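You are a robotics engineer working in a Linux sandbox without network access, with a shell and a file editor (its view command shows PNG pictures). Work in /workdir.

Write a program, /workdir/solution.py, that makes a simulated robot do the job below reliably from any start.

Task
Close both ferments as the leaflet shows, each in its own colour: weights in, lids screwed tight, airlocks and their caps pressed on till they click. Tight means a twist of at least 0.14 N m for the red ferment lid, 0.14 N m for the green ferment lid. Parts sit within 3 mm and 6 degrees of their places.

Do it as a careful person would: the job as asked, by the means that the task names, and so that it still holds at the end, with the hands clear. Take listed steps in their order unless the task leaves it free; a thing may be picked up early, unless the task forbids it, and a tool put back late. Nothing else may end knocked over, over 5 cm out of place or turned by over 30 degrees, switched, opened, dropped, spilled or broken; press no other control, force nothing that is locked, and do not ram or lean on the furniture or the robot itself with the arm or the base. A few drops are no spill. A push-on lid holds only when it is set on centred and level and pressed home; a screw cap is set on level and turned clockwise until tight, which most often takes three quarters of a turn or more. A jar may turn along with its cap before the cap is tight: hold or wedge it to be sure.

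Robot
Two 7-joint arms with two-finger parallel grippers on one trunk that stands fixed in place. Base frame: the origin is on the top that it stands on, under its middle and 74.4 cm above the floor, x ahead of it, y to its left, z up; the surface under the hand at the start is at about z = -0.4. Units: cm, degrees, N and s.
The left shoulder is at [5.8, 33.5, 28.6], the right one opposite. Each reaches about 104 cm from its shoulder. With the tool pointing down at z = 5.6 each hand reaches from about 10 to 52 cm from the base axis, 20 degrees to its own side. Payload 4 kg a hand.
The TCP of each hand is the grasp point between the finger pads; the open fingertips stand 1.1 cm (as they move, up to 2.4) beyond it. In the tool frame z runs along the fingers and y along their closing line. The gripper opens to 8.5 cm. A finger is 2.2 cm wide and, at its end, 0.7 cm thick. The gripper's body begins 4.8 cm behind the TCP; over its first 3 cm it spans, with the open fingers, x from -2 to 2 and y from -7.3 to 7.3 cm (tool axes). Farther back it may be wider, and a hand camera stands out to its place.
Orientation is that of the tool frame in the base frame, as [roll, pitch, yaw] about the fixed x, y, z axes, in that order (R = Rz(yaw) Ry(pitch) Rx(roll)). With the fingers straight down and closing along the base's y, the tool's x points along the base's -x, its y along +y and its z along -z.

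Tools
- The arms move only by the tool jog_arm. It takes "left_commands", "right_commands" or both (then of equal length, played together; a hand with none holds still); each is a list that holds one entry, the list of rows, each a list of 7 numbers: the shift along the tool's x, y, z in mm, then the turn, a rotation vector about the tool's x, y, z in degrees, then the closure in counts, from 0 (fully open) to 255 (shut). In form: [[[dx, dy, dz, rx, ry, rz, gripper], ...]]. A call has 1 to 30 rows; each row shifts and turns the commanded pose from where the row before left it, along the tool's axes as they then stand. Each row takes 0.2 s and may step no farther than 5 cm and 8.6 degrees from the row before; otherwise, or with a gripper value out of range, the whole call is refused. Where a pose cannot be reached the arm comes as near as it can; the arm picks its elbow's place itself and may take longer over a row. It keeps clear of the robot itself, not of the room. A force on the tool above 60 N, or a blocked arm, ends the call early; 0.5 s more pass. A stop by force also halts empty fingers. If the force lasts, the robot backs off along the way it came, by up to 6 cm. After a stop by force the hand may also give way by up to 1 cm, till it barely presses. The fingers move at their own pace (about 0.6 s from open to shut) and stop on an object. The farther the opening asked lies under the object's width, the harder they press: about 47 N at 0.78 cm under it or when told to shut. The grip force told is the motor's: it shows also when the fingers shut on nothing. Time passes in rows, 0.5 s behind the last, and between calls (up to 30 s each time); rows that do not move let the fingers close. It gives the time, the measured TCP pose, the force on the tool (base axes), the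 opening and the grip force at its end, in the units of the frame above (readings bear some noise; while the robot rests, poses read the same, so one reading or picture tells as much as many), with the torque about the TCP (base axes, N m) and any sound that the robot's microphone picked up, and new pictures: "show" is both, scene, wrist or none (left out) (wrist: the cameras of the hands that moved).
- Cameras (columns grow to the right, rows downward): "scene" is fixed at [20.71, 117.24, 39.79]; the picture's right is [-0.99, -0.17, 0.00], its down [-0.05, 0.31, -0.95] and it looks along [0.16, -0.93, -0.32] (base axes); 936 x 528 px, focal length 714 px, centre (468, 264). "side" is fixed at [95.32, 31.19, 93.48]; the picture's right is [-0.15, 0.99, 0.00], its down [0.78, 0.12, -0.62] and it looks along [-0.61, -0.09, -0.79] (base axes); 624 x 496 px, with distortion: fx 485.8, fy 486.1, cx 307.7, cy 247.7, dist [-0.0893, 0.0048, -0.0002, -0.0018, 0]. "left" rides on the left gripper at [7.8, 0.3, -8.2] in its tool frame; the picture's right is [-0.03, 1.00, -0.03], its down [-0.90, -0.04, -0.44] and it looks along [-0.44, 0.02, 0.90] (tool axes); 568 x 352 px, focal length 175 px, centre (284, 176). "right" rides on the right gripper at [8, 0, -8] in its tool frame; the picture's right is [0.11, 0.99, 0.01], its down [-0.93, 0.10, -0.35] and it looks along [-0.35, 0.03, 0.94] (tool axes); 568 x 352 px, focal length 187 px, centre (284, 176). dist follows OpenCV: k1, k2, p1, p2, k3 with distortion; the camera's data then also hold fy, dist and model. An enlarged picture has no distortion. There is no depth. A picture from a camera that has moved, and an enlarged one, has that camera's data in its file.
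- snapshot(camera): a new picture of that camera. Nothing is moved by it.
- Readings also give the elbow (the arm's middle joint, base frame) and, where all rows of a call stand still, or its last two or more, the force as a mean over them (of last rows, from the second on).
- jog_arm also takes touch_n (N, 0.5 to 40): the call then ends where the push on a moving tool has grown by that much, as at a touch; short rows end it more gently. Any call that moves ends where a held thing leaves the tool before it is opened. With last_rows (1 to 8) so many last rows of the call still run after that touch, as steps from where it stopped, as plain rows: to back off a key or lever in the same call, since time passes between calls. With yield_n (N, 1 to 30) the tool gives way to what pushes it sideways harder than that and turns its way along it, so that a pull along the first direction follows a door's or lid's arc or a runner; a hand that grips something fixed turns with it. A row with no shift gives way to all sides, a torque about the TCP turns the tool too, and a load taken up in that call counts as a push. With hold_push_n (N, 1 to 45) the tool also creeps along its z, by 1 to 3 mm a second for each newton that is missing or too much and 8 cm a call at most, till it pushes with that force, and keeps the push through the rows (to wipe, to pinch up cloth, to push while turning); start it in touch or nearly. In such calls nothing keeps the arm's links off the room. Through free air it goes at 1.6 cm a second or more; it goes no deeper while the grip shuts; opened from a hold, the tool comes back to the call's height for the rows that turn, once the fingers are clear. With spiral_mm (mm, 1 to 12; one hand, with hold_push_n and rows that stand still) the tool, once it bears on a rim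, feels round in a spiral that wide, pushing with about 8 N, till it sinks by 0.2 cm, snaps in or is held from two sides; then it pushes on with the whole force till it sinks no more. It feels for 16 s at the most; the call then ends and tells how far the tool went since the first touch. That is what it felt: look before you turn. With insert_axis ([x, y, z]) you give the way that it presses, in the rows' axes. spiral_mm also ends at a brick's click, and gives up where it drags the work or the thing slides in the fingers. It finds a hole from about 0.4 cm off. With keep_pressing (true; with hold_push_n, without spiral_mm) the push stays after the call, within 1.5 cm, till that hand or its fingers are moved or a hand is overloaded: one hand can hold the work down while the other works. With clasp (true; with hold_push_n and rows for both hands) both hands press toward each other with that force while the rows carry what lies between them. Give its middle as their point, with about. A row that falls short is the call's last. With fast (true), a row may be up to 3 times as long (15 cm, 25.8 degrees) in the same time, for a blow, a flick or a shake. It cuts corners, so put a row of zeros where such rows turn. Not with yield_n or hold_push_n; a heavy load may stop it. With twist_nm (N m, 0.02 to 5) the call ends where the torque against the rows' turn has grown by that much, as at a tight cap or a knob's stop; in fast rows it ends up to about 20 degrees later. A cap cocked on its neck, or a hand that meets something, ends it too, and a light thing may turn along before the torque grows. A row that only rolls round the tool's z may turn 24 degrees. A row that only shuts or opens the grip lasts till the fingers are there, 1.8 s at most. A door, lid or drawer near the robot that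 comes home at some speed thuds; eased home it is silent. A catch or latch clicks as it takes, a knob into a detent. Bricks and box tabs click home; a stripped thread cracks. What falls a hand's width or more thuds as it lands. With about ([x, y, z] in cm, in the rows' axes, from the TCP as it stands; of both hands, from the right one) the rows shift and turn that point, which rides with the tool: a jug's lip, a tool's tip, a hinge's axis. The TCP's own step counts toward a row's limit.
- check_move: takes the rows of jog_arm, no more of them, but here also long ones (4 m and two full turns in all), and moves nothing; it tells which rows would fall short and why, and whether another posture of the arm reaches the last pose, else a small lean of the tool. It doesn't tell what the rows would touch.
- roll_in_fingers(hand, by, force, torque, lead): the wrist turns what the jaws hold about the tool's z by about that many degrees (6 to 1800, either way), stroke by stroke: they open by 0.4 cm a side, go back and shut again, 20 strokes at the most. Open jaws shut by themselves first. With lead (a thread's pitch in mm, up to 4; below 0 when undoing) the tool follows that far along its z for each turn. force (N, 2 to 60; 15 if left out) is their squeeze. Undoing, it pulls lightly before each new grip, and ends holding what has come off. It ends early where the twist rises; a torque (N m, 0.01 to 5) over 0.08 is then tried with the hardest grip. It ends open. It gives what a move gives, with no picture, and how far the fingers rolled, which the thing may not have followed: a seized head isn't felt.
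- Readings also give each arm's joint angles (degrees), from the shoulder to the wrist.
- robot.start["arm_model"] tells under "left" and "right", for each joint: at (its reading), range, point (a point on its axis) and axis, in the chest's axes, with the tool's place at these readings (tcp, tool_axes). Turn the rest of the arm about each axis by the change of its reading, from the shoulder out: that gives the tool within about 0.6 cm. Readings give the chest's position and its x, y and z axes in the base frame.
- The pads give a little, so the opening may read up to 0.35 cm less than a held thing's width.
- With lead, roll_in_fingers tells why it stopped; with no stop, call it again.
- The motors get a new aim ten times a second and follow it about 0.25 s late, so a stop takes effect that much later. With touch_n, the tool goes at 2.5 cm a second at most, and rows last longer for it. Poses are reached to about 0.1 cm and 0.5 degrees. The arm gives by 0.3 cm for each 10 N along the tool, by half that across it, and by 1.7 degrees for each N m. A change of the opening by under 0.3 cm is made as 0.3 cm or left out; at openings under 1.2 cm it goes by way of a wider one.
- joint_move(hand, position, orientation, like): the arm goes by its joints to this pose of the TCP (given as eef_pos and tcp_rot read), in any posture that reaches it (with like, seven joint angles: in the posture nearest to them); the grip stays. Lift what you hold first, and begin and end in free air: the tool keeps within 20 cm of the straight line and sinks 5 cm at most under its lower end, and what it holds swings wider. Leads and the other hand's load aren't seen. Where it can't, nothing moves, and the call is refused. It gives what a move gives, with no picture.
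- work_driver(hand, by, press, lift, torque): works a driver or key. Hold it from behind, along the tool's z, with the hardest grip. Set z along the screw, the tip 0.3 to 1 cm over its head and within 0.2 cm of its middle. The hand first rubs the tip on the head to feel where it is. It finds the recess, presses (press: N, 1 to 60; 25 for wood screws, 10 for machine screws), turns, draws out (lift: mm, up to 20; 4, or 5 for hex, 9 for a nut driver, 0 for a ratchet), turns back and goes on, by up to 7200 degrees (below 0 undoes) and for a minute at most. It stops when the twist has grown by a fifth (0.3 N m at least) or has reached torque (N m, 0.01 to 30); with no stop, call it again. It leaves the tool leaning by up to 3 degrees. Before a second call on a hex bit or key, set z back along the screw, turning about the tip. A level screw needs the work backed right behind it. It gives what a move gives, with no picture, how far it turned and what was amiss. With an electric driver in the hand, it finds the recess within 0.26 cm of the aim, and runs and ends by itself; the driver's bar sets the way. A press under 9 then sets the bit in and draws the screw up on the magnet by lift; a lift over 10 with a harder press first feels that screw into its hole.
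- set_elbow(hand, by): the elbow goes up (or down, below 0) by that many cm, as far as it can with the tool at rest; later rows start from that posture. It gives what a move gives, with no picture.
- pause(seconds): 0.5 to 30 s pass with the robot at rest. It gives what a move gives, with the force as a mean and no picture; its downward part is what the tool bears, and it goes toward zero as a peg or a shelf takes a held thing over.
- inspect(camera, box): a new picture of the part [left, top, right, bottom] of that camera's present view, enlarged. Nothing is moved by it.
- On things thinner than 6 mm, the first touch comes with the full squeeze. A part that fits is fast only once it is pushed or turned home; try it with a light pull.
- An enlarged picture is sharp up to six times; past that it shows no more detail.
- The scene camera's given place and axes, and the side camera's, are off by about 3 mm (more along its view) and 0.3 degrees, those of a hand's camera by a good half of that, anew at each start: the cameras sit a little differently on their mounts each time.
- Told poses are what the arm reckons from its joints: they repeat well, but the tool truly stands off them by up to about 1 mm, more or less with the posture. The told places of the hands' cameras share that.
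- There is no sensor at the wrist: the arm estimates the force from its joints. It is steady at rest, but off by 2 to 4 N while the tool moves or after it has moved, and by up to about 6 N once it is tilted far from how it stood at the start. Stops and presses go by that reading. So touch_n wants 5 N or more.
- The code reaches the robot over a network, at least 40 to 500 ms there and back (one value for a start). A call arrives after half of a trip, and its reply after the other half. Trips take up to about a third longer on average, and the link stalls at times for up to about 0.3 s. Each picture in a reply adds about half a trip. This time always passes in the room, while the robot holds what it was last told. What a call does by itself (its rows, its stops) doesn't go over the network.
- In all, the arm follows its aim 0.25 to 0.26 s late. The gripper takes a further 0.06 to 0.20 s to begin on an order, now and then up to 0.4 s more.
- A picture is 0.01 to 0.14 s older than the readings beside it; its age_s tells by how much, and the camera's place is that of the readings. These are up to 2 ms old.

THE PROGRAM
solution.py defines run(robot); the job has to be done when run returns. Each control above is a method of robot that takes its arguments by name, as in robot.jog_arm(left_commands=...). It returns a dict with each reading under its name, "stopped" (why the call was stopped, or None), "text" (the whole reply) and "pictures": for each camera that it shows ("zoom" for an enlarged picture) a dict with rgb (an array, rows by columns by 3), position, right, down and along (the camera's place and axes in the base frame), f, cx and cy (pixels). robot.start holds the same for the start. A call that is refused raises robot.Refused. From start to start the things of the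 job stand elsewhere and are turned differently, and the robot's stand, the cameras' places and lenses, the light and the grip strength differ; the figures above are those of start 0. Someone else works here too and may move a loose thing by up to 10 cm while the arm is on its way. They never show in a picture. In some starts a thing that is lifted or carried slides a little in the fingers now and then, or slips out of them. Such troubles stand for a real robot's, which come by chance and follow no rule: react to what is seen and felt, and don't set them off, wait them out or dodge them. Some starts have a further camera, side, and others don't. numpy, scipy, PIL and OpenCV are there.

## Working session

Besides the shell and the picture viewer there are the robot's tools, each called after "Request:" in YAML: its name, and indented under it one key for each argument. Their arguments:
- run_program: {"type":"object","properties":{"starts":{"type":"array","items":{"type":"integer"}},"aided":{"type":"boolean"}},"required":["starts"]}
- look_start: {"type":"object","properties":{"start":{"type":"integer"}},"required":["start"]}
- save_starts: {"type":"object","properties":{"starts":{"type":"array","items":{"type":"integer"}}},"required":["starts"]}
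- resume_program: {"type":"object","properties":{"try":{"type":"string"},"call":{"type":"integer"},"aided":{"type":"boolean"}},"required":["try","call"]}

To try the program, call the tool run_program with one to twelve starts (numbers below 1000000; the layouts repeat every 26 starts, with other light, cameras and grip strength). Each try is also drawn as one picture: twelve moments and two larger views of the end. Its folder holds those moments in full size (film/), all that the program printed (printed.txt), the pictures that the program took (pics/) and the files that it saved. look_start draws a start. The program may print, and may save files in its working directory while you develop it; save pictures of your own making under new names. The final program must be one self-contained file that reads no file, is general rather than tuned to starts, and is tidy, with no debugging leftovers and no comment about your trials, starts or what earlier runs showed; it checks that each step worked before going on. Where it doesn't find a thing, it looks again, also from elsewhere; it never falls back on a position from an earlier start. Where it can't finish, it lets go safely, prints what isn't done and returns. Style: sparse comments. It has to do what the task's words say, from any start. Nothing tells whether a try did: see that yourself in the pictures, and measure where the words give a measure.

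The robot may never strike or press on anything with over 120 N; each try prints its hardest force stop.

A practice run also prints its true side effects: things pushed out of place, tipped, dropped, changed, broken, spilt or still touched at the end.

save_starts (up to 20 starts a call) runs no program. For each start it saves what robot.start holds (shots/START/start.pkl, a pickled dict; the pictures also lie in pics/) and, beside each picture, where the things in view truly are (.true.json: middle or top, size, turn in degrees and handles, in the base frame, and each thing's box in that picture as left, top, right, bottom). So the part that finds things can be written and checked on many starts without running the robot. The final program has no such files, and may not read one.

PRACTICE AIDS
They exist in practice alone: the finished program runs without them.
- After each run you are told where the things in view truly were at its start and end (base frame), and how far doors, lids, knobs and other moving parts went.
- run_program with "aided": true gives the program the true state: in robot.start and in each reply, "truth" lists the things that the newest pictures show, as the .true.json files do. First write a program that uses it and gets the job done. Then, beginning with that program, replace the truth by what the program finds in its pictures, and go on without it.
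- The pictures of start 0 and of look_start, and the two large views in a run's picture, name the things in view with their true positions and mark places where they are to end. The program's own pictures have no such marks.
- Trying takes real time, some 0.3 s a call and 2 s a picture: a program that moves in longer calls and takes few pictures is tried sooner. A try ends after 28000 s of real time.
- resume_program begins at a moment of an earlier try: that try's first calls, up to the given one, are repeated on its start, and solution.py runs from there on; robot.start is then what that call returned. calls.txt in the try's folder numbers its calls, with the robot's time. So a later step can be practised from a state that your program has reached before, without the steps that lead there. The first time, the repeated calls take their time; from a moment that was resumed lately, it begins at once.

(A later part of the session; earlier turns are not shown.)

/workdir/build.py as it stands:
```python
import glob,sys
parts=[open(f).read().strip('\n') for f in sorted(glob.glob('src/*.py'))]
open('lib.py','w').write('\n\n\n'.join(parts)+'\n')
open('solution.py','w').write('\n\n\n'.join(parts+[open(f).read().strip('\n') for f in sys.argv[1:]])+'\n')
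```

```bash
cd /workdir; cat src/60_job.py
```

```text
# ---------------------------------------------------------------- the job

STATIONS = (((32, 53, 49), (34, 41, 0), 25), ((46, 28, 49), (35, 31, 0), 0), ((28, 7, 49), (32, 19, 0), 25))
ASIDE = np.vstack([np.zeros(3), circle(4, 0, 8), circle(8.5, 1, 8), circle(10, 6, 8)])
SQUEEZE = 0.9


class Job:
    def __init__(self, robot):
        self.robot, self.readings = robot, dict(robot.start)
        self.hands = [Hand(robot, self.readings, side) for side in ('left', 'right')]
        self.world = World([hand.chain.shoulder for hand in self.hands])

    # ------------------------------------------------------------ moving about

    def other(self, hand):
        return self.hands[hand is self.hands[0]]

    def travel(self, hand, goal):
        chain = hand.chain
        postures = np.vstack([chain.nearest(goal, hand.posture), chain.easiest(goal)])
        posture = postures[np.argmin(chain.strain(postures) + [0, 1])]
        if chain.slack(posture) < 0:
            raise Setback(f'out of reach for the {hand.side} hand')
        if stop := hand.follow(route(self.world, hand, self.other(hand), goal, posture)):
            raise Setback(f'the {hand.side} hand was stopped on its way: {stop}')
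        if not hand.pose.near(goal, 3, 12):
            hand.swing_to(goal, posture)

    def park(self, hand):
        place = np.array([16, 62, 40]) * hand.mirror
        rest = Pose(place, frame(-UP, place - hand.chain.shoulder))
        if not hand.pose.near(rest, 3, 12):
            self.travel(hand, rest)

    def make_way_for(self, hand):
        self.park(self.other(hand))

    def ease(self, hand, goal, speed=1.5, touch=8):
        """Move gently toward the goal till something is touched; return how far it still is."""
        way = unit(goal.p - hand.pose.p)
        for _ in range(3):
            before = hand.read('contact_force')
            if not hand.line(goal, speed, touch_n=touch) or norm(hand.read('contact_force') - before) > touch / 2:
                break
        return (goal.p - hand.pose.p) @ way

    # ------------------------------------------------------------ looking

    def survey(self):
        panoramas, triples = [], []
        for hand in self.hands:
            if hand.pose.p[2] < 35:
                hand.line(Pose(at_height(hand.pose.p, 37), hand.pose.rot))
        for hand in self.hands:
            self.make_way_for(hand)
            for eye, aim, pitch in STATIONS:
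                eye, rot = eye * hand.mirror, frame(np.subtract(aim, eye) * hand.mirror, X) @ turn(Y, 10)
                self.travel(hand, Pose(eye - rot @ hand.mount.p, rot))
                if hand.correction is ORIGIN:
                    hand.calibrate()
                panoramas.append(hand.panorama())
                rot = rot @ turn(Y, pitch)
                triples.append([])
                for shift in (0, -7 * X, 7 * Y * hand.mirror):
                    hand.line(Pose(eye + shift - rot @ hand.mount.p, rot))
                    triples[-1].append(hand.snapshot())
        self.world.read_furniture(panoramas)
        self.world.read_parts(panoramas)
        self.world.read_clutter(np.vstack([surface_points(triple, self.world.table) for triple in triples]))

    def watch(self, hand, shape, pose, tools, count=2, margin=1.2, without=()):
        views = []
        for tool in vantages(self.world, hand, shape, pose, tools, count, [hand.part, *without]):
            self.travel(hand, tool)
            views.append(hand.look(shape, pose, margin))
        return views

    def hunt(self, part):
        """Search the surroundings of where the part was last, and failing that the whole bench."""
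        if part.pose:
            spot = Pose(at_height(part.middle, self.world.table + THICK))
            tools = Pose(spot.p + np.vstack([circle(r, 29, 8) for r in (5, 14)]))[:, None] @ ORIGIN.spun(YAWS[::4])
            tools = Pose(tools.p.reshape(-1, 3), tools.rot.reshape(-1, 3, 3) @ DOWN) @ Pose(-8 * X)
            hand = min(self.hands, key=lambda hand: np.sort(effort(hand, tools))[10])
            self.make_way_for(hand)
            hand.grip(OPEN)
            views = self.watch(hand, PATCH, spot, tools, 3, without=self.world.parts.values())
            fit = self.world.seek(part, views, spot.p[:2, None] + [-15, 15])
            if fit and fit.match > part.shape.sure:
                part.pose = fit.pose
                return
            part.false_places.append(part.middle)
        self.survey()
        if not part.pose:
            raise Setback(f'the {part} is not in sight')

    def confirm(self, part, views):
        """Measure a loose part in close views; tell whether it is still there in the last of them."""
        shape = part.shape
        flipped = part.pose @ Pose(shape.flip * UP, DOWN)
        fits = [track(shape, pose, views, 0.7, 10) for pose in ([part.pose] if shape.bore else [part.pose, flipped])]
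        fit = max(fits, key=lambda fit: fit.match - 0.1 * (fit.pose.axis[2] < -0.2))
        fit = refine(shape, fit.pose, views, start=0.1)
        newest = refine(shape, fit.pose, views[-1:], FIXED, start=0.05)
        if min(fit.match, 1.3 * newest.match) < shape.sure or tint_of(shape, fit.pose, part.colour, views) < 0.15:
            return False
        part.pose = fit.pose
        if angle(fit.pose.axis, UP) < (1.5 if part.kind == 'airlock' else 7):
            upright = Pose(fit.pose.at(shape.height / 2) - shape.height / 2 * UP)
            part.pose = refine(shape, upright, views, LEVEL, start=0.1).pose
        return True

    def find_closed_end(self, hand, part):
        """Look at both ends of a lying cup, and turn its pose round if need be."""
        ends, hollows = [part.pose, part.pose @ Pose(part.shape.height * UP, DOWN)], []
        for end in ends:
            eyes = part.middle + 22 * direction(*grid([42, 30], bearing(-end.axis) + np.array([0, -25, 25])).T)
            rots = turn(UP, YAWS[::2]) @ DOWN
            tools = Pose(np.repeat(eyes, len(rots), 0), np.tile(rots, (len(eyes), 1, 1))) @ Pose(-hand.mount.p)
            view, = self.watch(hand, part.shape, end, tools, 1, without=[part])
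            hollows.append(hollowness(part.shape, track(part.shape, end, [view], 0.5, 6).pose, view))
        part.pose = ends[np.argmax(hollows)]

    def check_load(self, hand):
        """Measure how the part lies in the fingers, which leave it free only to slide and to pitch."""
        shape, tool = hand.part.shape, hand.pose
        view = hand.look(shape, hand.load, with_load=False)
        pitches, steps = np.arange(-24, 25, 3), np.linspace(-1.2, 1.2, 17)
        poses, shifts = tool @ Pose(np.zeros(3), turn(Y, pitches)) @ hand.held, grid(steps, [0], steps) @ tool.rot.T
        score = rank(shape, poses, shifts, [view], 0.06) - 0.003 * np.abs(pitches)[:, None] - 0.06 * norm(shifts)
        i, j = np.unravel_index(score.argmax(), score.shape)
        fits = [refine(shape, pose, [view], IN_FINGERS, tool, 0.12) for pose in (hand.load, poses[i].shifted(shifts[j]))]
        fit = fits[int(fits[1].match > fits[0].match + 0.05)]
        if fit.match > 0.6 * shape.sure:
            hand.held = tool.inverse() @ fit.pose

    def check_carrier(self, hand, part, hover):
        """Measure what the part goes onto, with the arm that brings it."""
        world, carrier = self.world, self.world.carrier(part)
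        stack = [other for other in world.parts.values() if other.fitted and other.ferment == part.ferment]
        pose = carrier.pose if carrier else world.ring(part.ferment)
        shape = {None: RING, 'jar': JAR_IN_RING}.get(SEATS[part.kind][0]) or carrier.shape
        views = self.watch(hand, shape, pose, hover.shifted(ASIDE), without=stack)
        rough = track(shape, pose, views, 0.6, 0).pose
        pose = pose.shifted(rough.at(shape.height / 2) - pose.at(shape.height / 2))
        fit = refine(shape, pose, views, (1, 1, 1, 1, 1, 1) if shape is SHAPES['airlock'] else LEVEL, start=0.12)
        if fit.match < 0.75 * shape.sure:
            raise Lost(f'the place for the {part} is not where it was')
        if carrier:
            for other in stack:
                other.pose = other.pose.shifted(fit.pose.p - carrier.pose.p) if other is not carrier else other.pose
            carrier.pose = fit.pose
        else:
            world.stand = world.stand.shifted(fit.pose.p - world.ring(part.ferment).p)

    # ------------------------------------------------------------ taking and setting down

    def approach(self, part):
        """Get a hand over the part, looking closely, till plan and sight agree."""
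        pick, views = choose_pick(self.world, self.hands, part), []
        hand = pick.hand
        self.make_way_for(hand)
        hand.opening = OPEN
        if part.shape.bore and abs(part.pose.axis[2]) < 0.5:
            self.find_closed_end(hand, part)
            pick = choose_pick(self.world, [hand], part)
        for count in (3 if part.kind == 'jar' else 2, 1, 1):
            views = views[-2:] + self.watch(hand, part.shape, part.pose, pick.hover.shifted(ASIDE), count, 1.5, [part])
            if not self.confirm(part, views):
                raise Setback(f'the {part} is not where it was')
            pick = choose_pick(self.world, [hand], part)
            if hand.pose.near(pick.hover, 12, 35):
                break
        self.travel(hand, pick.hover)
        return pick

    def take(self, part):
        pick = self.approach(part)
        hand, grasp, shape = pick.hand, pick.grasp, part.shape
        hand.opening = pick.opening
        above = pick.tool.advanced(-max(reach(pick.opening) - grasp.held.place(shape.cloud)[:, 2].min() + 0.8, 2))
        hand.line(above, 8)
        hand.trim(above)
        last = refine(shape, part.pose, [hand.look(shape, part.pose)], (0.1, 0.1, 0.02, 0.1, 0.1, 0.1), Pose(part.middle), 0.1)
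        if last.match < 0.6 * shape.sure:
            raise Setback(f'the {part} has moved')
        if self.ease(hand, pick.tool, 2.5) > 0.35:
            raise Setback(f'the fingers met something beside the {part}')
        hand.grip(grasp.width - SQUEEZE)
        if not -0.5 < hand.width - grasp.width < 0.3:
            raise Setback(f'the fingers did not close on the {part}')
        hand.part, hand.held = part, grasp.held
        hand.line(hand.pose.shifted(5 * UP), 6)
        return pick

    def let_go(self, hand, slack=1.4):
        """Open the fingers and draw them back clear of the part."""
        back = reach(hand.width) - hand.held.place(hand.part.shape.cloud)[:, 2].min()
        hand.release(hand.width + slack)
        hand.line(hand.pose.advanced(-back - 3), 6)

    def set_down(self, hand):
        part = hand.part
        self.check_load(hand)
        _, tool, rest = resting_place(self.world, hand, part, hand.held, hand.width)
        if tool is None:
            raise Setback(f'no room to set the {part} down')
        self.travel(hand, tool.shifted(5 * UP))
        hand.line(tool.shifted(UP), 6)
        self.ease(hand, tool.shifted(-0.5 * UP), 1, 6)
        self.let_go(hand, 2.4)
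        part.pose = rest

    # ------------------------------------------------------------ fitting

    def line_up(self, hand):
        """Bring the held part just over its seat; return the tool's pose with the part let in."""
        world, part = self.world, hand.part
        goal = goal_of(world, part, hand.held, hand.width)
        cost, tool = placings(world, hand, part, hand.held, hand.width, goal.spun(YAWS), part.entry + 5)
        rise = part.entry - (goal.p - world.seat(part).p) @ goal.axis
        self.check_carrier(hand, part, tool.shifted((rise + 4) * UP))
        for gap in (2.5, 0.7):
            goal = goal_of(world, part, hand.held, hand.width)
            tool = Pose(goal.p, swing(hand.load.axis, goal.axis) @ hand.load.rot) @ hand.held.inverse()
            hand.line(tool.shifted((rise + gap) * goal.axis), 8)
            if gap > 1:
                self.check_load(hand)
        hand.trim(tool.shifted((rise + gap) * goal.axis))
        return tool

    def shortfall(self, hand):
        seat = self.world.seat(hand.part)
        return (hand.load.p - seat.p) @ seat.axis

    def lower_in(self, hand, tool):
        over = 0 if hand.part.kind == 'bell' else 0.15
        if self.ease(hand, tool.shifted(-over * UP), 1.2) > over + 0.35:
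            return False
        self.let_go(hand, 0.55 if hand.part.kind == 'weight' else 1.4)
        return True

    def screw_on(self, hand, tool):
        self.ease(hand, tool, 0.8)
        if self.shortfall(hand) > 0.9:
            return False
        for _ in range(5):
            room = 165 - hand.read('joint angles')[6]
            if room < 120:
                part, held, grip = hand.part, hand.held, hand.opening
                hand.release(7.2)
                hand.jog([[0, 0, 0, 0, 0, -(300 - room) / 15]] * 15)
                hand.grip(grip)
                hand.part, hand.held, room = part, held, 300
            axis = Pose(hand.load.p)
            path = axis.spun(-np.linspace(0, room, int(room / 8) + 2)) @ axis.inverse() @ hand.pose
            if hand.follow(path, hold_push_n=22, twist_nm=0.25) and self.shortfall(hand) < 0.15:
                break
        self.readings.update(self.robot.pause(seconds=1))
        self.let_go(hand)
        self.readings.update(self.robot.pause(seconds=1))
        return True

    def press_on(self, hand, tool):
        self.ease(hand, tool, 0.8)
        way = -self.world.seat(hand.part).axis @ hand.pose.rot
        for force in (15, 25, 35, 45):
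            if 'heard' in self.readings['text']:
                break
            hand.jog(np.zeros((6, 6)), hold_push_n=force, insert_axis=way.tolist())
        self.let_go(hand)
        return True

    def fit(self, part):
        for _ in range(3):
            pick = self.take(part)
            if pick.rest is None:
                break
            self.set_down(pick.hand)
        else:
            raise Setback(f'the {part} does not come to lie so that it can be fitted')
        hand = pick.hand
        join = {'lid': self.screw_on, 'airlock': self.press_on, 'cap': self.press_on}.get(part.kind, self.lower_in)
        for _ in range(3):
            if join(hand, self.line_up(hand)):
                part.pose, part.fitted = self.world.seat(part), True
                hand.look(part.shape, part.pose)
                return
            hand.line(hand.pose.shifted((part.entry + 2) * UP), 5)
        raise Setback(f'the {part} does not go in')

    def recover(self, part, setback):
        for hand in self.hands:
            if hand.part and isinstance(setback, Dropped):
                hand.release(OPEN)
            elif hand.part:
                self.set_down(hand)
            elif hand.pose.p[2] < self.world.table + 20:
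                hand.grip(hand.width + 1.4)
                hand.line(hand.pose.advanced(-6), 8)
        self.survey() if isinstance(setback, Lost) else self.hunt(part)

    def run(self):
        self.survey()
        for part in self.world.parts.values():
            for _ in range(3):
                try:
                    if not part.pose:
                        self.hunt(part)
                    self.fit(part)
                    break
                except Setback as setback:
                    print(f'Trying again: {setback}.')
                    self.recover(part, setback)
        for hand in self.hands:
            self.park(hand)


def run(robot):
    Job(robot).run()
```

```bash
cd /workdir; cat dev/debug.py dev/rec.py dev/logx.py dev/ds.py tmp/t8.py lg.sh tl.py
```

```text
import os, traceback
cv2.setNumThreads(1)
_J = {}
def _name(p): return {'jar': {'red': 'chilli jar', 'green': 'gherkin jar'}[p.ferment], 'weight': 'pickle weight', 'bell': 'airlock bell', 'lid': p.ferment + ' ferment lid', 'airlock': p.ferment + ' airlock', 'cap': p.ferment + ' airlock cap'}[p.kind]
def _true(p, pose=None):
    pose = pose or p.pose; ts = _J['robot'].truth.get(_name(p))
    return min(ts, key=lambda t: norm(pose.at(p.shape.height / 2) - t['centre'])) if ts and pose else None
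def _err(p, pose=None):
    pose = pose or p.pose; t = _true(p, pose)
    if pose is None: return 'NONE'
    m = pose.at(p.shape.height / 2)
    with np.printoptions(precision=2, suppress=True):
        return f'at {m} tilt {angle(pose.axis, UP):.1f}' + (f" err {m - t['centre']} true tilt {t['tilt']}" if t else '')
_refine = refine
def refine(shape, pose, views, *a, **k):
    f = _refine(shape, pose, views, *a, **k); _J.setdefault('fits', []).append((shape, f, views)); del _J['fits'][:-6]; return f
def _crop(v, shape, pose, size=300):
    P, px, n, l = v.trace(shape, pose); lo, hi = px.min(0), px.max(0); c = (lo + hi) / 2; h = (hi - lo).max() * .62; k = size / 2 / h
    im = cv2.warpAffine(np.clip(v.rgb, 0, 255).astype(np.uint8)[..., ::-1].copy(), np.c_[np.eye(2) * k, size / 2 - k * c], (size, size), flags=cv2.INTER_CUBIC)
    for q in px[(l > 0) & v.shows(P)]: cv2.circle(im, tuple(int(round(x * 16)) for x in (q - c) * k + size / 2), 16, (255, 0, 0), -1, cv2.LINE_AA, 4)
    return im
def _draw(tag, pose=None):
    shape, f, views = _J['fits'][-1]; views = _J.pop('views', views); os.makedirs('dbg', exist_ok=True); n = _J['robot'].n
    for i, v in enumerate(views):
        im = _crop(v, shape, pose or f.pose)
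        for c, w in (((0, 0, 0), 3), ((255, 255, 255), 1)): cv2.putText(im, f'{n} {tag}', (2, 14), 0, .5, c, w)
        cv2.imwrite(f'dbg/{n:04d}_{tag}_{i}.png', im)
def _ms(n): return 'm ' + ' '.join(f'{f.match:.2f}' for _, f, _ in _J['fits'][-n:])
def _hook(cls, name, after=None, before=None):
    f = getattr(cls, name)
    def g(self, *a, **k):
        if before: before(self, *a, **k)
        try: r = f(self, *a, **k)
        except Setback as e:
            if after and name in ('jog', 'check_carrier'): after(self, 'EXC', *a, **k)
            raise
        if after: after(self, r, *a, **k)
        return r
    setattr(cls, name, g)
def _t(): return f"[{_J['robot'].n} {_J['job'].readings['clock']:.0f}s]"
def _jog(h, r, steps, **k):
    ex = [x for x in h.readings['text'].split('\n') if not x.startswith(('left_', 'right_', 'chest', 'clock')) and 'joints allow' not in x and x.strip()]
    if k or r or ex or not np.any(steps): print('      ', _t(), h.side[0], len(steps), {a: b for a, b in k.items() if a != 'insert_axis'} or '', h.pose.p, 'F', h.read('contact_force'), 'Mz', float(h.read('moment')[2]), 'w', h.width, float(h.read('gripper_force')), 'j7', int(h.read('joint angles')[6]), ex or '', *(['short', float(_J['job'].shortfall(h))] if h.part and k else []))
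_hook(Hand, 'jog', _jog)
_hook(Hand, 'swing_to', before=lambda h, g, q: print('   SWING', _t(), h.pose.p, g.p, q, h.read('joint angles')))
_hook(Hand, 'calibrate', lambda h, r: print('calib', h.side, h.correction.p, _ms(1)))
def _sv(j, r):
    print(_t(), 'survey table', j.world.table, 'stand', j.world.stand.p, len(j.world.boards))
    for p in j.world.parts.values():
        t = _true(p)
        if not t or norm(p.middle - t['centre']) > .5 or abs(angle(p.pose.axis, UP) - t['tilt']) > 6: print('  ', p, _err(p))
_hook(Job, 'survey', _sv)
def _cf(j, r, p, views): print('   confirm', _t(), r, _ms(5), _err(p)); _J['views'] = views; _draw('loc-' + p.kind, p.pose if r else None)
_hook(Job, 'confirm', _cf, lambda *a: _J['fits'].clear())
_hook(Job, 'hunt', lambda j, r, p: print('   HUNT', _t(), p, _err(p), _ms(6)))
def _cl(j, r, h): d = _J['held'].inverse() @ h.held; print('   load', _t(), _ms(2), 'moved', h.held.p - _J['held'].p, angle(d.axis, UP), _err(h.part, h.load)); _draw('held-' + h.part.kind, h.load)
_hook(Job, 'check_load', _cl, lambda j, h: _J.update(held=h.held))
def _cc(j, r, h, p, hover): c = j.world.carrier(p); print('   carrier', _t(), r or '', _ms(2), 'moved', j.world.seat(p).p - _J['seat'].p, _err(c) if c else ''); _draw('for-' + p.kind)
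_hook(Job, 'check_carrier', _cc, lambda j, h, p, hv: _J.update(seat=j.world.seat(p)))
def _ap(j, k, p): print('   pick', _t(), k.hand.side, 'cost', k.cost, 'lean', angle(k.grasp.held.axis, -UP), 'tooltilt', angle(k.tool.axis, -UP), 'open', k.opening, 'STAGE' if k.rest else '', k.hand.read('joint angles').round())
_hook(Job, 'approach', _ap)
_hook(Job, 'take', lambda j, k, p: print('   taken', _ms(1)))
def _ft(j, r, p):
    c = j.world.carrier(p); t = _true(p); u = _true(c) if c else None
    if t and (u or not c):
        base = np.array(u['centre']) - c.shape.height / 2 * UP if c else j.world.ring(p.ferment).p
        print('   DONE', _t(), 'true foot on carrier', np.array(t['centre']) - p.shape.height / 2 * UP - base, 'tilt', t['tilt'], 'yaw', t['yaw'], u and u['yaw'])
_hook(Job, 'fit', _ft, lambda j, p: print(_t(), f'{time.time() - _J["t0"]:.0f}r', '==', p))
_hollow = hollowness
def hollowness(s, p, v): r = _hollow(s, p, v); print('   hollow', float(r), _ms(1)); _draw('end', p); return r
def run(robot):
    _J['t0'] = time.time(); _J['robot'] = robot if hasattr(type(robot), 'replay') else Rec(robot); _J['job'] = Job(_J['robot'])
    try: _J['job'].run()
    except Exception: print(traceback.format_exc()); raise
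    print(_t(), 'END', time.time() - _J['t0'])
class Rec:
    def __init__(s, robot):
        s._r = robot; s.start = robot.start; s.Refused = robot.Refused; s._f = open('rec.pkl', 'wb'); s.n = 0; s.truth = {}; s._put('start', {}, robot.start)
    def _put(s, name, kw, r):
        for t in r.get('truth', []): s.truth[t['name']] = [u for u in r['truth'] if u['name'] == t['name']]
        r = dict(r); r['pictures'] = {k: dict(c, rgb=cv2.imencode('.png', c['rgb'])[1]) for k, c in r.get('pictures', {}).items()}
        pickle.dump((name, kw, r), s._f); s._f.flush()
    def __getattr__(s, name):
        def call(**kw):
            s.n += 1
            try: r = getattr(s._r, name)(**kw)
            except s.Refused as e:
                s._put(name, kw, {'refused': str(e)}); print('REFUSED', name, e); raise
            s._put(name, kw, r); return r
        return call
import pickle, time, sys
_lf = open('log.txt', 'a')
def print(*a, **k):
    with np.printoptions(precision=2, suppress=True, linewidth=200):
        _lf.write(' '.join(f'{x:.2f}' if isinstance(x, float) else str(x) for x in a) + '\n'); _lf.flush()
import os,sys,pickle,time; sys.path.insert(0,'/workdir')
from lib import *
np.set_printoptions(precision=2,suppress=True,linewidth=200)
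ALL=[0,1,2,3,4,5,6,7,8,9,11,12,13,17,19]
def dec(t): return dict(t,rgb=cv2.imdecode(t['rgb'],1))
def load(s):
    d=pickle.load(open(f'/workdir/data/survey{s}.pkl','rb')); vs=[]
    fn=f'/workdir/data/corr{s}.pkl'
    if not os.path.exists(fn): pickle.dump({p['side']:camera_correction(Pose(*p['pose']),[View(dec(t)) for t in p['tiles']]) for p in d['pads']},open(fn,'wb'))
    C=d['C']=pickle.load(open(fn,'rb'))
    for v in d['views']:
        w=View(stitch([dec(t) for t in v['tiles']]),C[v['side']][0]); p,R=v['pose']
        for b in tool_blocks(OPEN)[:9]: w.hide(p+b@R.T)
        w.side=v['side']; vs.append(w)
    return vs,list(d['truth'].values()),d
KN={'chilli jar':('jar','red'),'gherkin jar':('jar','green'),'pickle weight':('weight','pale'),'airlock bell':('bell','pale')}
for c in('red','green'): KN.update({f'{c} ferment lid':('lid',c),f'{c} airlock':('airlock',c),f'{c} airlock cap':('cap',c)})
def crop(v,shape,pose,size=200,span=None,draw=True):
    P,px,n,l=v.trace(shape,pose); lo,hi=px.min(0),px.max(0); c=(lo+hi)/2; h=span or (hi-lo).max()*.65; k=size/2/h
    im=cv2.warpAffine(np.clip(v.rgb,0,255).astype(np.uint8)[...,::-1].copy(),np.c_[np.eye(2)*k,size/2-k*c],(size,size),flags=cv2.INTER_CUBIC)
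    if draw:
        for q in px[(l>0)&v.shows(P)]: cv2.circle(im,tuple(int(round(x*16)) for x in (q-c)*k+size/2),14,(255,0,0),-1,cv2.LINE_AA,4)
    return im
def sheet(ims,cols,f='tmp/a.png'):
    ims=list(ims)
    while len(ims)%cols: ims.append(ims[0]*0)
    cv2.imwrite(f,np.vstack([np.hstack(ims[i:i+cols]) for i in range(0,len(ims),cols)]))
def label(im,t): cv2.putText(im,t,(2,12),0,.42,(0,0,0),3); cv2.putText(im,t,(2,12),0,.42,(255,255,255),1); return im
def readrec(d):
    f=open(d+'/rec.pkl','rb'); R=[]
    while True:
        try: R.append(pickle.load(f))
        except Exception: return R
NEW=[10,14,15,33,37,18]
def load2(s):
    d=f'/workdir/runs/010_start{s}'; R=readrec(d); I=pickle.load(open(d+'/idx.pkl','rb')); vs=[]; tris=[]; T={}
    pic=lambda n:dec(next(iter(R[n][2]['pictures'].values())))
    for r in R:
        for t in r[2].get('truth',[]): T[t['name'],round(t['centre'][1]/8) if t['name'] in('pickle weight','airlock bell') else 0]=t
    def mk(p,c,cl): v=View(p,Pose(*c)); v.clear=cl; return v
    for o in I:
        tris.append([mk(pic(n),o['corr'],cl) for n,cl in o['tri']]); n,cl=o['pan']; vs.append(mk(stitch([pic(k) for k in range(n-3,n+1)]),o['corr'],cl))
    return vs,list(T.values()),tris
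from dev.ds import *
import lib
for s in NEW+[1,3,8,13,17,19]:
    st=readrec('runs/010_start10')[0][2]; st['pictures']={k:dec(c) for k,c in st['pictures'].items()}
    hs=[Hand(None,st,x) for x in('left','right')]; w=pickle.load(open(f'data/world{s}.pkl','rb')); t0=time.time(); o=[]
    for p in w.parts.values():
        if p.shape.bore and p.pose.axis[2]<0: p.pose=p.pose@Pose(p.shape.height*UP,DOWN)
        try:
            k=choose_pick(w,hs,p); o.append(f"{p.kind[0]}{k.hand.side[0].upper()}{k.cost:.1f}"+(f"/{angle(k.grasp.held.axis,-UP):.0f}/{angle(k.tool.axis,-UP):.0f}" if angle(k.grasp.held.axis,-UP)>1 else '')+('S' if k.rest else ''))
        except Setback as e: o.append(p.kind+' FAIL')
        p.pose=w.seat(p); p.fitted=True
    print(s,f'{time.time()-t0:.1f}s',*o)
D=$(ls -d runs/* | tail -1); cat $D/log.txt | sed "s/; the commanded pose.*got//; s/the force on the tool changed by as much as was asked/touch/" | cut -c1-${1:-330}
import json,glob,pickle,sys
import numpy as np
def truth(s):
    T={}
    for f in sorted(glob.glob(f'shots/{s}/pics/*.true.json')):
        for t in json.load(open(f))['things']:
            T[(t['name'],tuple(t['centre']))]=t
    return list(T.values())
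if __name__=='__main__':
  for s in map(int,sys.argv[1:]):
    st=pickle.load(open(f'shots/{s}/start.pkl','rb'))
    print('==',s,list(st['pictures']),st['left_eef_pos'],st['right_eef_pos'],st['pictures']['scene']['position'])
    o=[]
    for t in sorted(truth(s),key=lambda t:t['name']):
        n=t['name'].replace('ferment ','').replace('airlock','al').replace('green','g').replace('red','r').replace('pickle ','')
        o.append(f"{n} {t['centre'][0]},{t['centre'][1]},{t['centre'][2]}"+(f" y{t['yaw']:.0f}" if 'yaw' in t and (t['tilt']>60 or n in('stand','leaflet') or 'board' in n or 'jar' in n) else '')+(f" T{t['tilt']}" if t.get('tilt') else ''))
    print('; '.join(o))
```

View /workdir/start0/pics/000_scene.png

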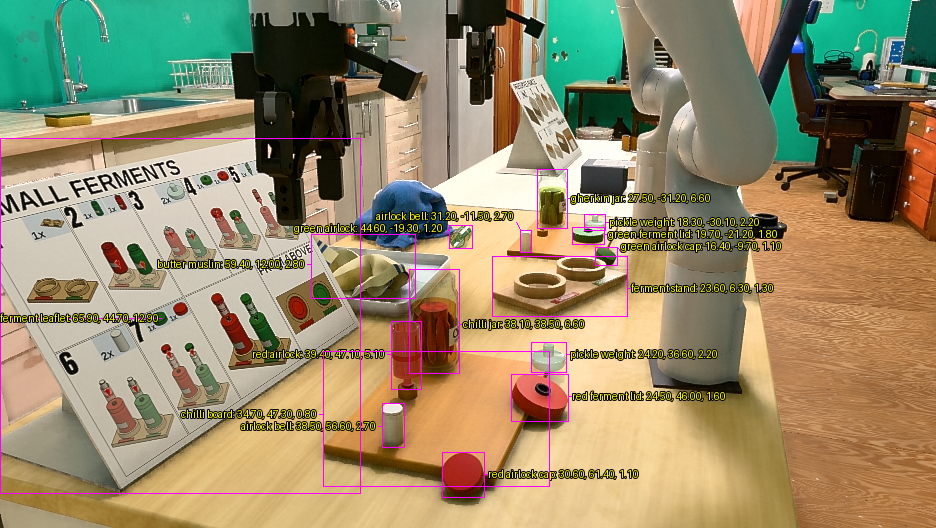

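```bash
cd /workdir; ./py tmp/t8.py; python3 build.py dev/logx.py dev/rec.py dev/debug.py; df -h . | tail -1; du -sh runs data shots
```

```text
10 5.2s jL0.5 jR0.6 wL5.1/40/8S wR0.9 lL0.5 lL0.9 aL1.5/90/2 aR0.4 bL0.5 bR0.4 cL0.8 cL0.8
14 5.9s jL1.0/15/15 jR0.4 wR4.8/20/20S wR0.5 lL5.0/20/21S lL0.8 aL2.2/90/15 aR0.4 bL0.5 bR0.4 cL1.5 cL0.7
15 6.8s jR0.5 jR1.0/15/15 wR0.5 wR4.6/20/20S lR1.0 lR5.1/20/21S aR1.7/75/14 aR1.7/90/0 bL0.6/15/15 bL0.6 cL7.2/40/40S cL0.8
33 5.3s jR1.8/63/3 jR0.4 wR0.5 wR0.5 lR1.8 lR1.0 aR2.5/75/15 aR0.4 bL0.6/15/15 bR0.4 cL0.8 cR5.2/20/21S
37 5.4s jL1.5/54/13 jR0.4 wL4.8/40/6S wL0.6 lL0.8 lL0.7 aR4.0/60/30 aL1.6/75/15 bL0.5 bR0.4 cL0.8 cR0.5
18 7.5s jL0.5 jR0.9 wR0.5 wR4.6/20/22S lR1.0 lL6.2/20/21S aL5.4/90/15 aR3.7/75/14 bL0.4 bL0.6 cR5.2/20/12S cL5.0/20/20S
1 5.8s jR0.5 jR0.5 wL0.5 weight FAIL lR5.4/40/24S lR1.3 aL3.0/90/15 aR1.6/60/32 bR0.7/15/15 bR0.4 cL0.8 cR1.2
3 7.0s jR1.2/54/1 jR1.1/15/15 wR5.1/40/8S wR4.7/20/20S lL0.9 lL5.2/20/20S aL2.0/45/46 aR4.5/90/1 bR0.5 bR0.6/15/15 cR1.2 cL5.1/20/20S
8 5.8s jL1.0/54/54 jR0.4 wL5.0 wR4.6/20/18S lR4.9/20/20S lL5.6/20/20S aL2.0/60/35 aR0.4 bL2.4/60/27 bR0.4 cL0.5 cL0.7
13 5.0s jL0.5 jR0.5 wR0.5 wR0.4 lR1.5 lR1.8 aR1.9/75/15 aR0.4 bR1.8/90/2 bR0.5 cR5.1/20/20S cR5.1/20/20S
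17 6.2s jR2.1/54/34 jR1.0 wR0.5 wR4.8/40/40S lL0.7 lL5.5/20/21S aR1.6/75/16 aR2.2/60/31 bL0.6/15/15 bL2.0/90/1 cL0.7 cL5.3/20/21S
19 4.7s jR2.4/72/35 jR0.4 wR0.5 wR0.4 lR0.6 lR1.1 aL1.9/45/46 aR0.4 bR0.7/15/15 bR0.4 cR4.9/20/20S cL1.0
/dev/vda        252G  2.8G   79G   4% /
769M	runs
372M	data
216M	shots
```

Request:
run_program:
  starts: [10,0]
  aided: true

```text
start 10: the program crashed; ended at 316 s after 197 calls; force stops 0; side effects: fj weight green is still touched; picture: runs/011_start10/film.png
truly, at the start (base frame, cm): ferment stand middle [31.8, 20.0, 1.2], turned -107.0 degrees; chilli jar middle [43.4, 41.8, 6.5], turned -86.0 degrees; pickle weight middle [28.6, 40.5, 1.8], turned 89.0 degrees; airlock bell middle [46.5, 60.9, 2.7], turned -140.0 degrees; gherkin jar middle [30.7, -27.6, 6.5], turned -102.0 degrees; pickle weight middle [37.5, -13.9, 1.7], turned 73.0 degrees; airlock bell middle [30.3, -7.9, 2.7], turned 60.0 degrees; red ferment lid middle [34.9, 51.2, 1.8], turned -95.0 degrees; red airlock middle [37.4, 38.9, 2.4], turned -59.0 degrees; red airlock cap middle [39.4, 61.2, 1.4], turned 68.0 degrees; green ferment lid middle [22.4, -18.0, 1.8], turned -96.0 degrees; green airlock middle [31.5, -18.9, 5.0], turned -96.0 degrees; green airlock cap middle [23.8, -8.3, 1.4], turned -100.0 degrees; enamel tray middle [58.3, 10.2, 0.8], turned -98.0 degrees; butter muslin middle [60.7, 13.2, 2.8], its own corners [[48.2, 17.5, 3.5], [55.6, 6.3, 0.0], [59.9, 1.7, 1.6], [60.7, 13.8, 6.2]], 28% lying open; chilli board middle [39.3, 50.4, 0.8], turned -95.0 degrees
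truly, at the end (base frame, cm): ferment stand middle [31.8, 20.0, 1.2], turned -107.0 degrees; chilli jar middle [33.8, 25.3, 6.8], turned -118.0 degrees; pickle weight middle [34.0, 25.2, 10.3], turned 72.0 degrees; airlock bell middle [46.5, 60.9, 2.7], turned -140.0 degrees; gherkin jar middle [30.5, 14.5, 6.8], turned -88.0 degrees; pickle weight middle [35.9, -5.6, 16.8], turned 72.0 degrees; airlock bell middle [30.3, -7.9, 2.7], turned 60.0 degrees; red ferment lid middle [34.9, 51.2, 1.8], turned -94.0 degrees; red airlock middle [37.3, 38.6, 2.4], turned -109.0 degrees; red airlock cap middle [39.4, 61.2, 1.4], turned 69.0 degrees; green ferment lid middle [22.4, -18.0, 1.8], turned -96.0 degrees; green airlock middle [31.6, -18.9, 5.0], turned -96.0 degrees; green airlock cap middle [23.8, -8.2, 1.4], turned -100.0 degrees; gherkin board middle [26.8, -19.0, 0.8], turned -96.0 degrees; blue t-shirt middle [51.9, -25.4, 2.2], its own corners (two of the hem, then the upper outer ends) [[41.8, -27.1, -0.3], [46.8, -27.8, -0.3], [59.5, -35.3, -0.3], [43.7, -19.5, -0.3]], the middle of its top edge [62.6, -26.9, -0.3], 22% lying open; enamel tray middle [58.3, 10.2, 0.8], turned -98.0 degrees
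Traceback (most recent call last):
  File "solution.py", line 1659, in run
    try: _J['job'].run()
         ~~~~~~~~~~~~~^^
  File "solution.py", line 1550, in run
    self.fit(part)
    ~~~~~~~~^^^^^^
  File "solution.py", line 1619, in g
    try: r = f(self, *a, **k)
             ~^^^^^^^^^^^^^^^
  File "solution.py", line 1525, in fit
    if join(hand, self.line_up(hand)):
                  ~~~~~~~~~~~~^^^^^^
  File "solution.py", line 1462, in line_up
    self.check_carrier(hand, part, tool.shifted((rise + 4) * UP))
    ~~~~~~~~~~~~~~~~~~^^^^^^^^^^^^^^^^^^^^^^^^^^^^^^^^^^^^^^^^^^^
  File "solution.py", line 1619, in g
    try: r = f(self, *a, **k)
             ~^^^^^^^^^^^^^^^
  File "solution.py", line 1383, in check_carrier
    views = self.watch(hand, shape, pose, hover.shifted(ASIDE), without=stack)
  File "solution.py", line 1314, in watch
    self.travel(hand, tool)
    ~~~~~~~~~~~^^^^^^^^^^^^
  File "solution.py", line 1267, in travel
    hand.swing_to(goal, posture)
    ~~~~~~~~~~~~~^^^^^^^^^^^^^^^
  File "solution.py", line 1619, in g
    try: r = f(self, *a, **k)
             ~^^^^^^^^^^^^^^^
  File "solution.py", line 962, in swing_to
    self.readings.update(self.robot.joint_move(hand=self.side, position=goal.p.tolist(), like=posture.tolist(),
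                         ~~~~~~~~~~~~~~~~~~~~~^^^^^^^^^^^^^^^^^^^^^^^^^^^^^^^^^^^^^^^^^^^^^^^^^^^^^^^^^^^^^^^^^
  File "solution.py", line 1580, in call
    try: r = getattr(s._r, name)(**kw)
             ~~~~~~~~~~~~~~~~~~~^^^^^^
Refused: it found no way there; nothing moved

start 0: the program crashed; ended at 288 s after 215 calls; force stops 0; side effects: none; picture: runs/011_start0/film.png
truly, at the start (base frame, cm): ferment stand middle [23.6, 6.3, 1.3], turned -124.0 degrees; chilli jar middle [38.1, 38.5, 6.6], turned -90.0 degrees; pickle weight middle [24.2, 36.6, 2.2], turned 21.0 degrees; airlock bell middle [38.5, 56.6, 2.7], turned 11.0 degrees; gherkin jar middle [27.5, -31.2, 6.6], turned -105.0 degrees; pickle weight middle [18.3, -30.1, 2.2], turned -99.0 degrees; airlock bell middle [31.2, -11.5, 2.7], turned 69.0 degrees; red ferment lid middle [24.5, 46.0, 1.6], turned -45.0 degrees; red airlock middle [39.4, 47.1, 5.1], turned -99.0 degrees; red airlock cap middle [30.6, 61.4, 1.1], turned 35.0 degrees; green ferment lid middle [19.7, -21.2, 1.8], turned -99.0 degrees; green airlock middle [44.6, -19.3, 1.2], turned -6.0 degrees; green airlock cap middle [16.4, -9.7, 1.1], turned -6.0 degrees; chilli board middle [34.7, 47.3, 0.8], turned -99.0 degrees; ferment leaflet middle [65.9, 44.7, 12.9], turned -104.0 degrees; butter muslin middle [59.4, 12.0, 2.8], its own corners [[46.6, 15.9, 3.5], [54.4, 4.8, 0.1], [59.1, 0.4, 1.7], [59.3, 12.6, 6.2]], 28% lying open
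truly, at the end (base frame, cm): ferment stand middle [23.6, 6.3, 1.3], turned -124.0 degrees; chilli jar middle [27.1, 10.7, 6.9], turned -153.0 degrees; pickle weight middle [27.2, 10.7, 10.3], turned -13.0 degrees; airlock bell middle [38.5, 56.6, 2.7], turned 11.0 degrees; gherkin jar middle [20.8, 1.4, 6.9], turned -108.0 degrees; pickle weight middle [23.7, -27.7, 2.2], turned -83.0 degrees; airlock bell middle [31.2, -11.5, 2.7], turned 69.0 degrees; red ferment lid middle [24.5, 46.0, 1.6], turned -45.0 degrees; red airlock middle [39.4, 47.1, 5.1], turned -99.0 degrees; red airlock cap middle [30.6, 61.5, 1.1], turned 35.0 degrees; green ferment lid middle [19.7, -21.2, 1.8], turned -99.0 degrees; green airlock middle [44.6, -19.3, 1.2], turned -6.0 degrees; green airlock cap middle [16.4, -9.7, 1.1], turned -6.0 degrees; gherkin board middle [24.1, -22.4, 0.8], turned -99.0 degrees; address label middle [12.8, -73.2, 7.1], turned -99.0 degrees; label feeder middle [15.3, -73.6, 3.4], turned -99.0 degrees
.fit(part)
    ~~~~~~~~^^^^^^
  File "solution.py", line 1619, in g
    try: r = f(self, *a, **k)
             ~^^^^^^^^^^^^^^^
  File "solution.py", line 1516, in fit
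    pick = self.take(part)
  File "solution.py", line 1619, in g
    try: r = f(self, *a, **k)
             ~^^^^^^^^^^^^^^^
  File "solution.py", line 1426, in take
    raise Setback(f'the {part} has moved')
<run_path>.Setback: the green ferment's weight has moved

During handling of the above exception, another exception occurred:

Traceback (most recent call last):
  File "solution.py", line 1659, in run
    try: _J['job'].run()
         ~~~~~~~~~~~~~^^
  File "solution.py", line 1554, in run
    self.recover(part, setback)
    ~~~~~~~~~~~~^^^^^^^^^^^^^^^
  File "solution.py", line 1541, in recover
    self.survey() if isinstance(setback, Lost) else self.hunt(part)
                                                    ~~~~~~~~~^^^^^^
  File "solution.py", line 1619, in g
    try: r = f(self, *a, **k)
             ~^^^^^^^^^^^^^^^
  File "solution.py", line 1327, in hunt
    views = self.watch(hand, PATCH, spot, tools, 3, without=self.world.parts.values())
  File "solution.py", line 1314, in watch
    self.travel(hand, tool)
    ~~~~~~~~~~~^^^^^^^^^^^^
  File "solution.py", line 1267, in travel
    hand.swing_to(goal, posture)
    ~~~~~~~~~~~~~^^^^^^^^^^^^^^^
  File "solution.py", line 1619, in g
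    try: r = f(self, *a, **k)
             ~^^^^^^^^^^^^^^^
  File "solution.py", line 962, in swing_to
    self.readings.update(self.robot.joint_move(hand=self.side, position=goal.p.tolist(), like=posture.tolist(),
                         ~~~~~~~~~~~~~~~~~~~~~^^^^^^^^^^^^^^^^^^^^^^^^^^^^^^^^^^^^^^^^^^^^^^^^^^^^^^^^^^^^^^^^^
  File "solution.py", line 1580, in call
    try: r = getattr(s._r, name)(**kw)
             ~~~~~~~~~~~~~~~~~~~^^^^^^
Refused: it found no way there; nothing moved
```

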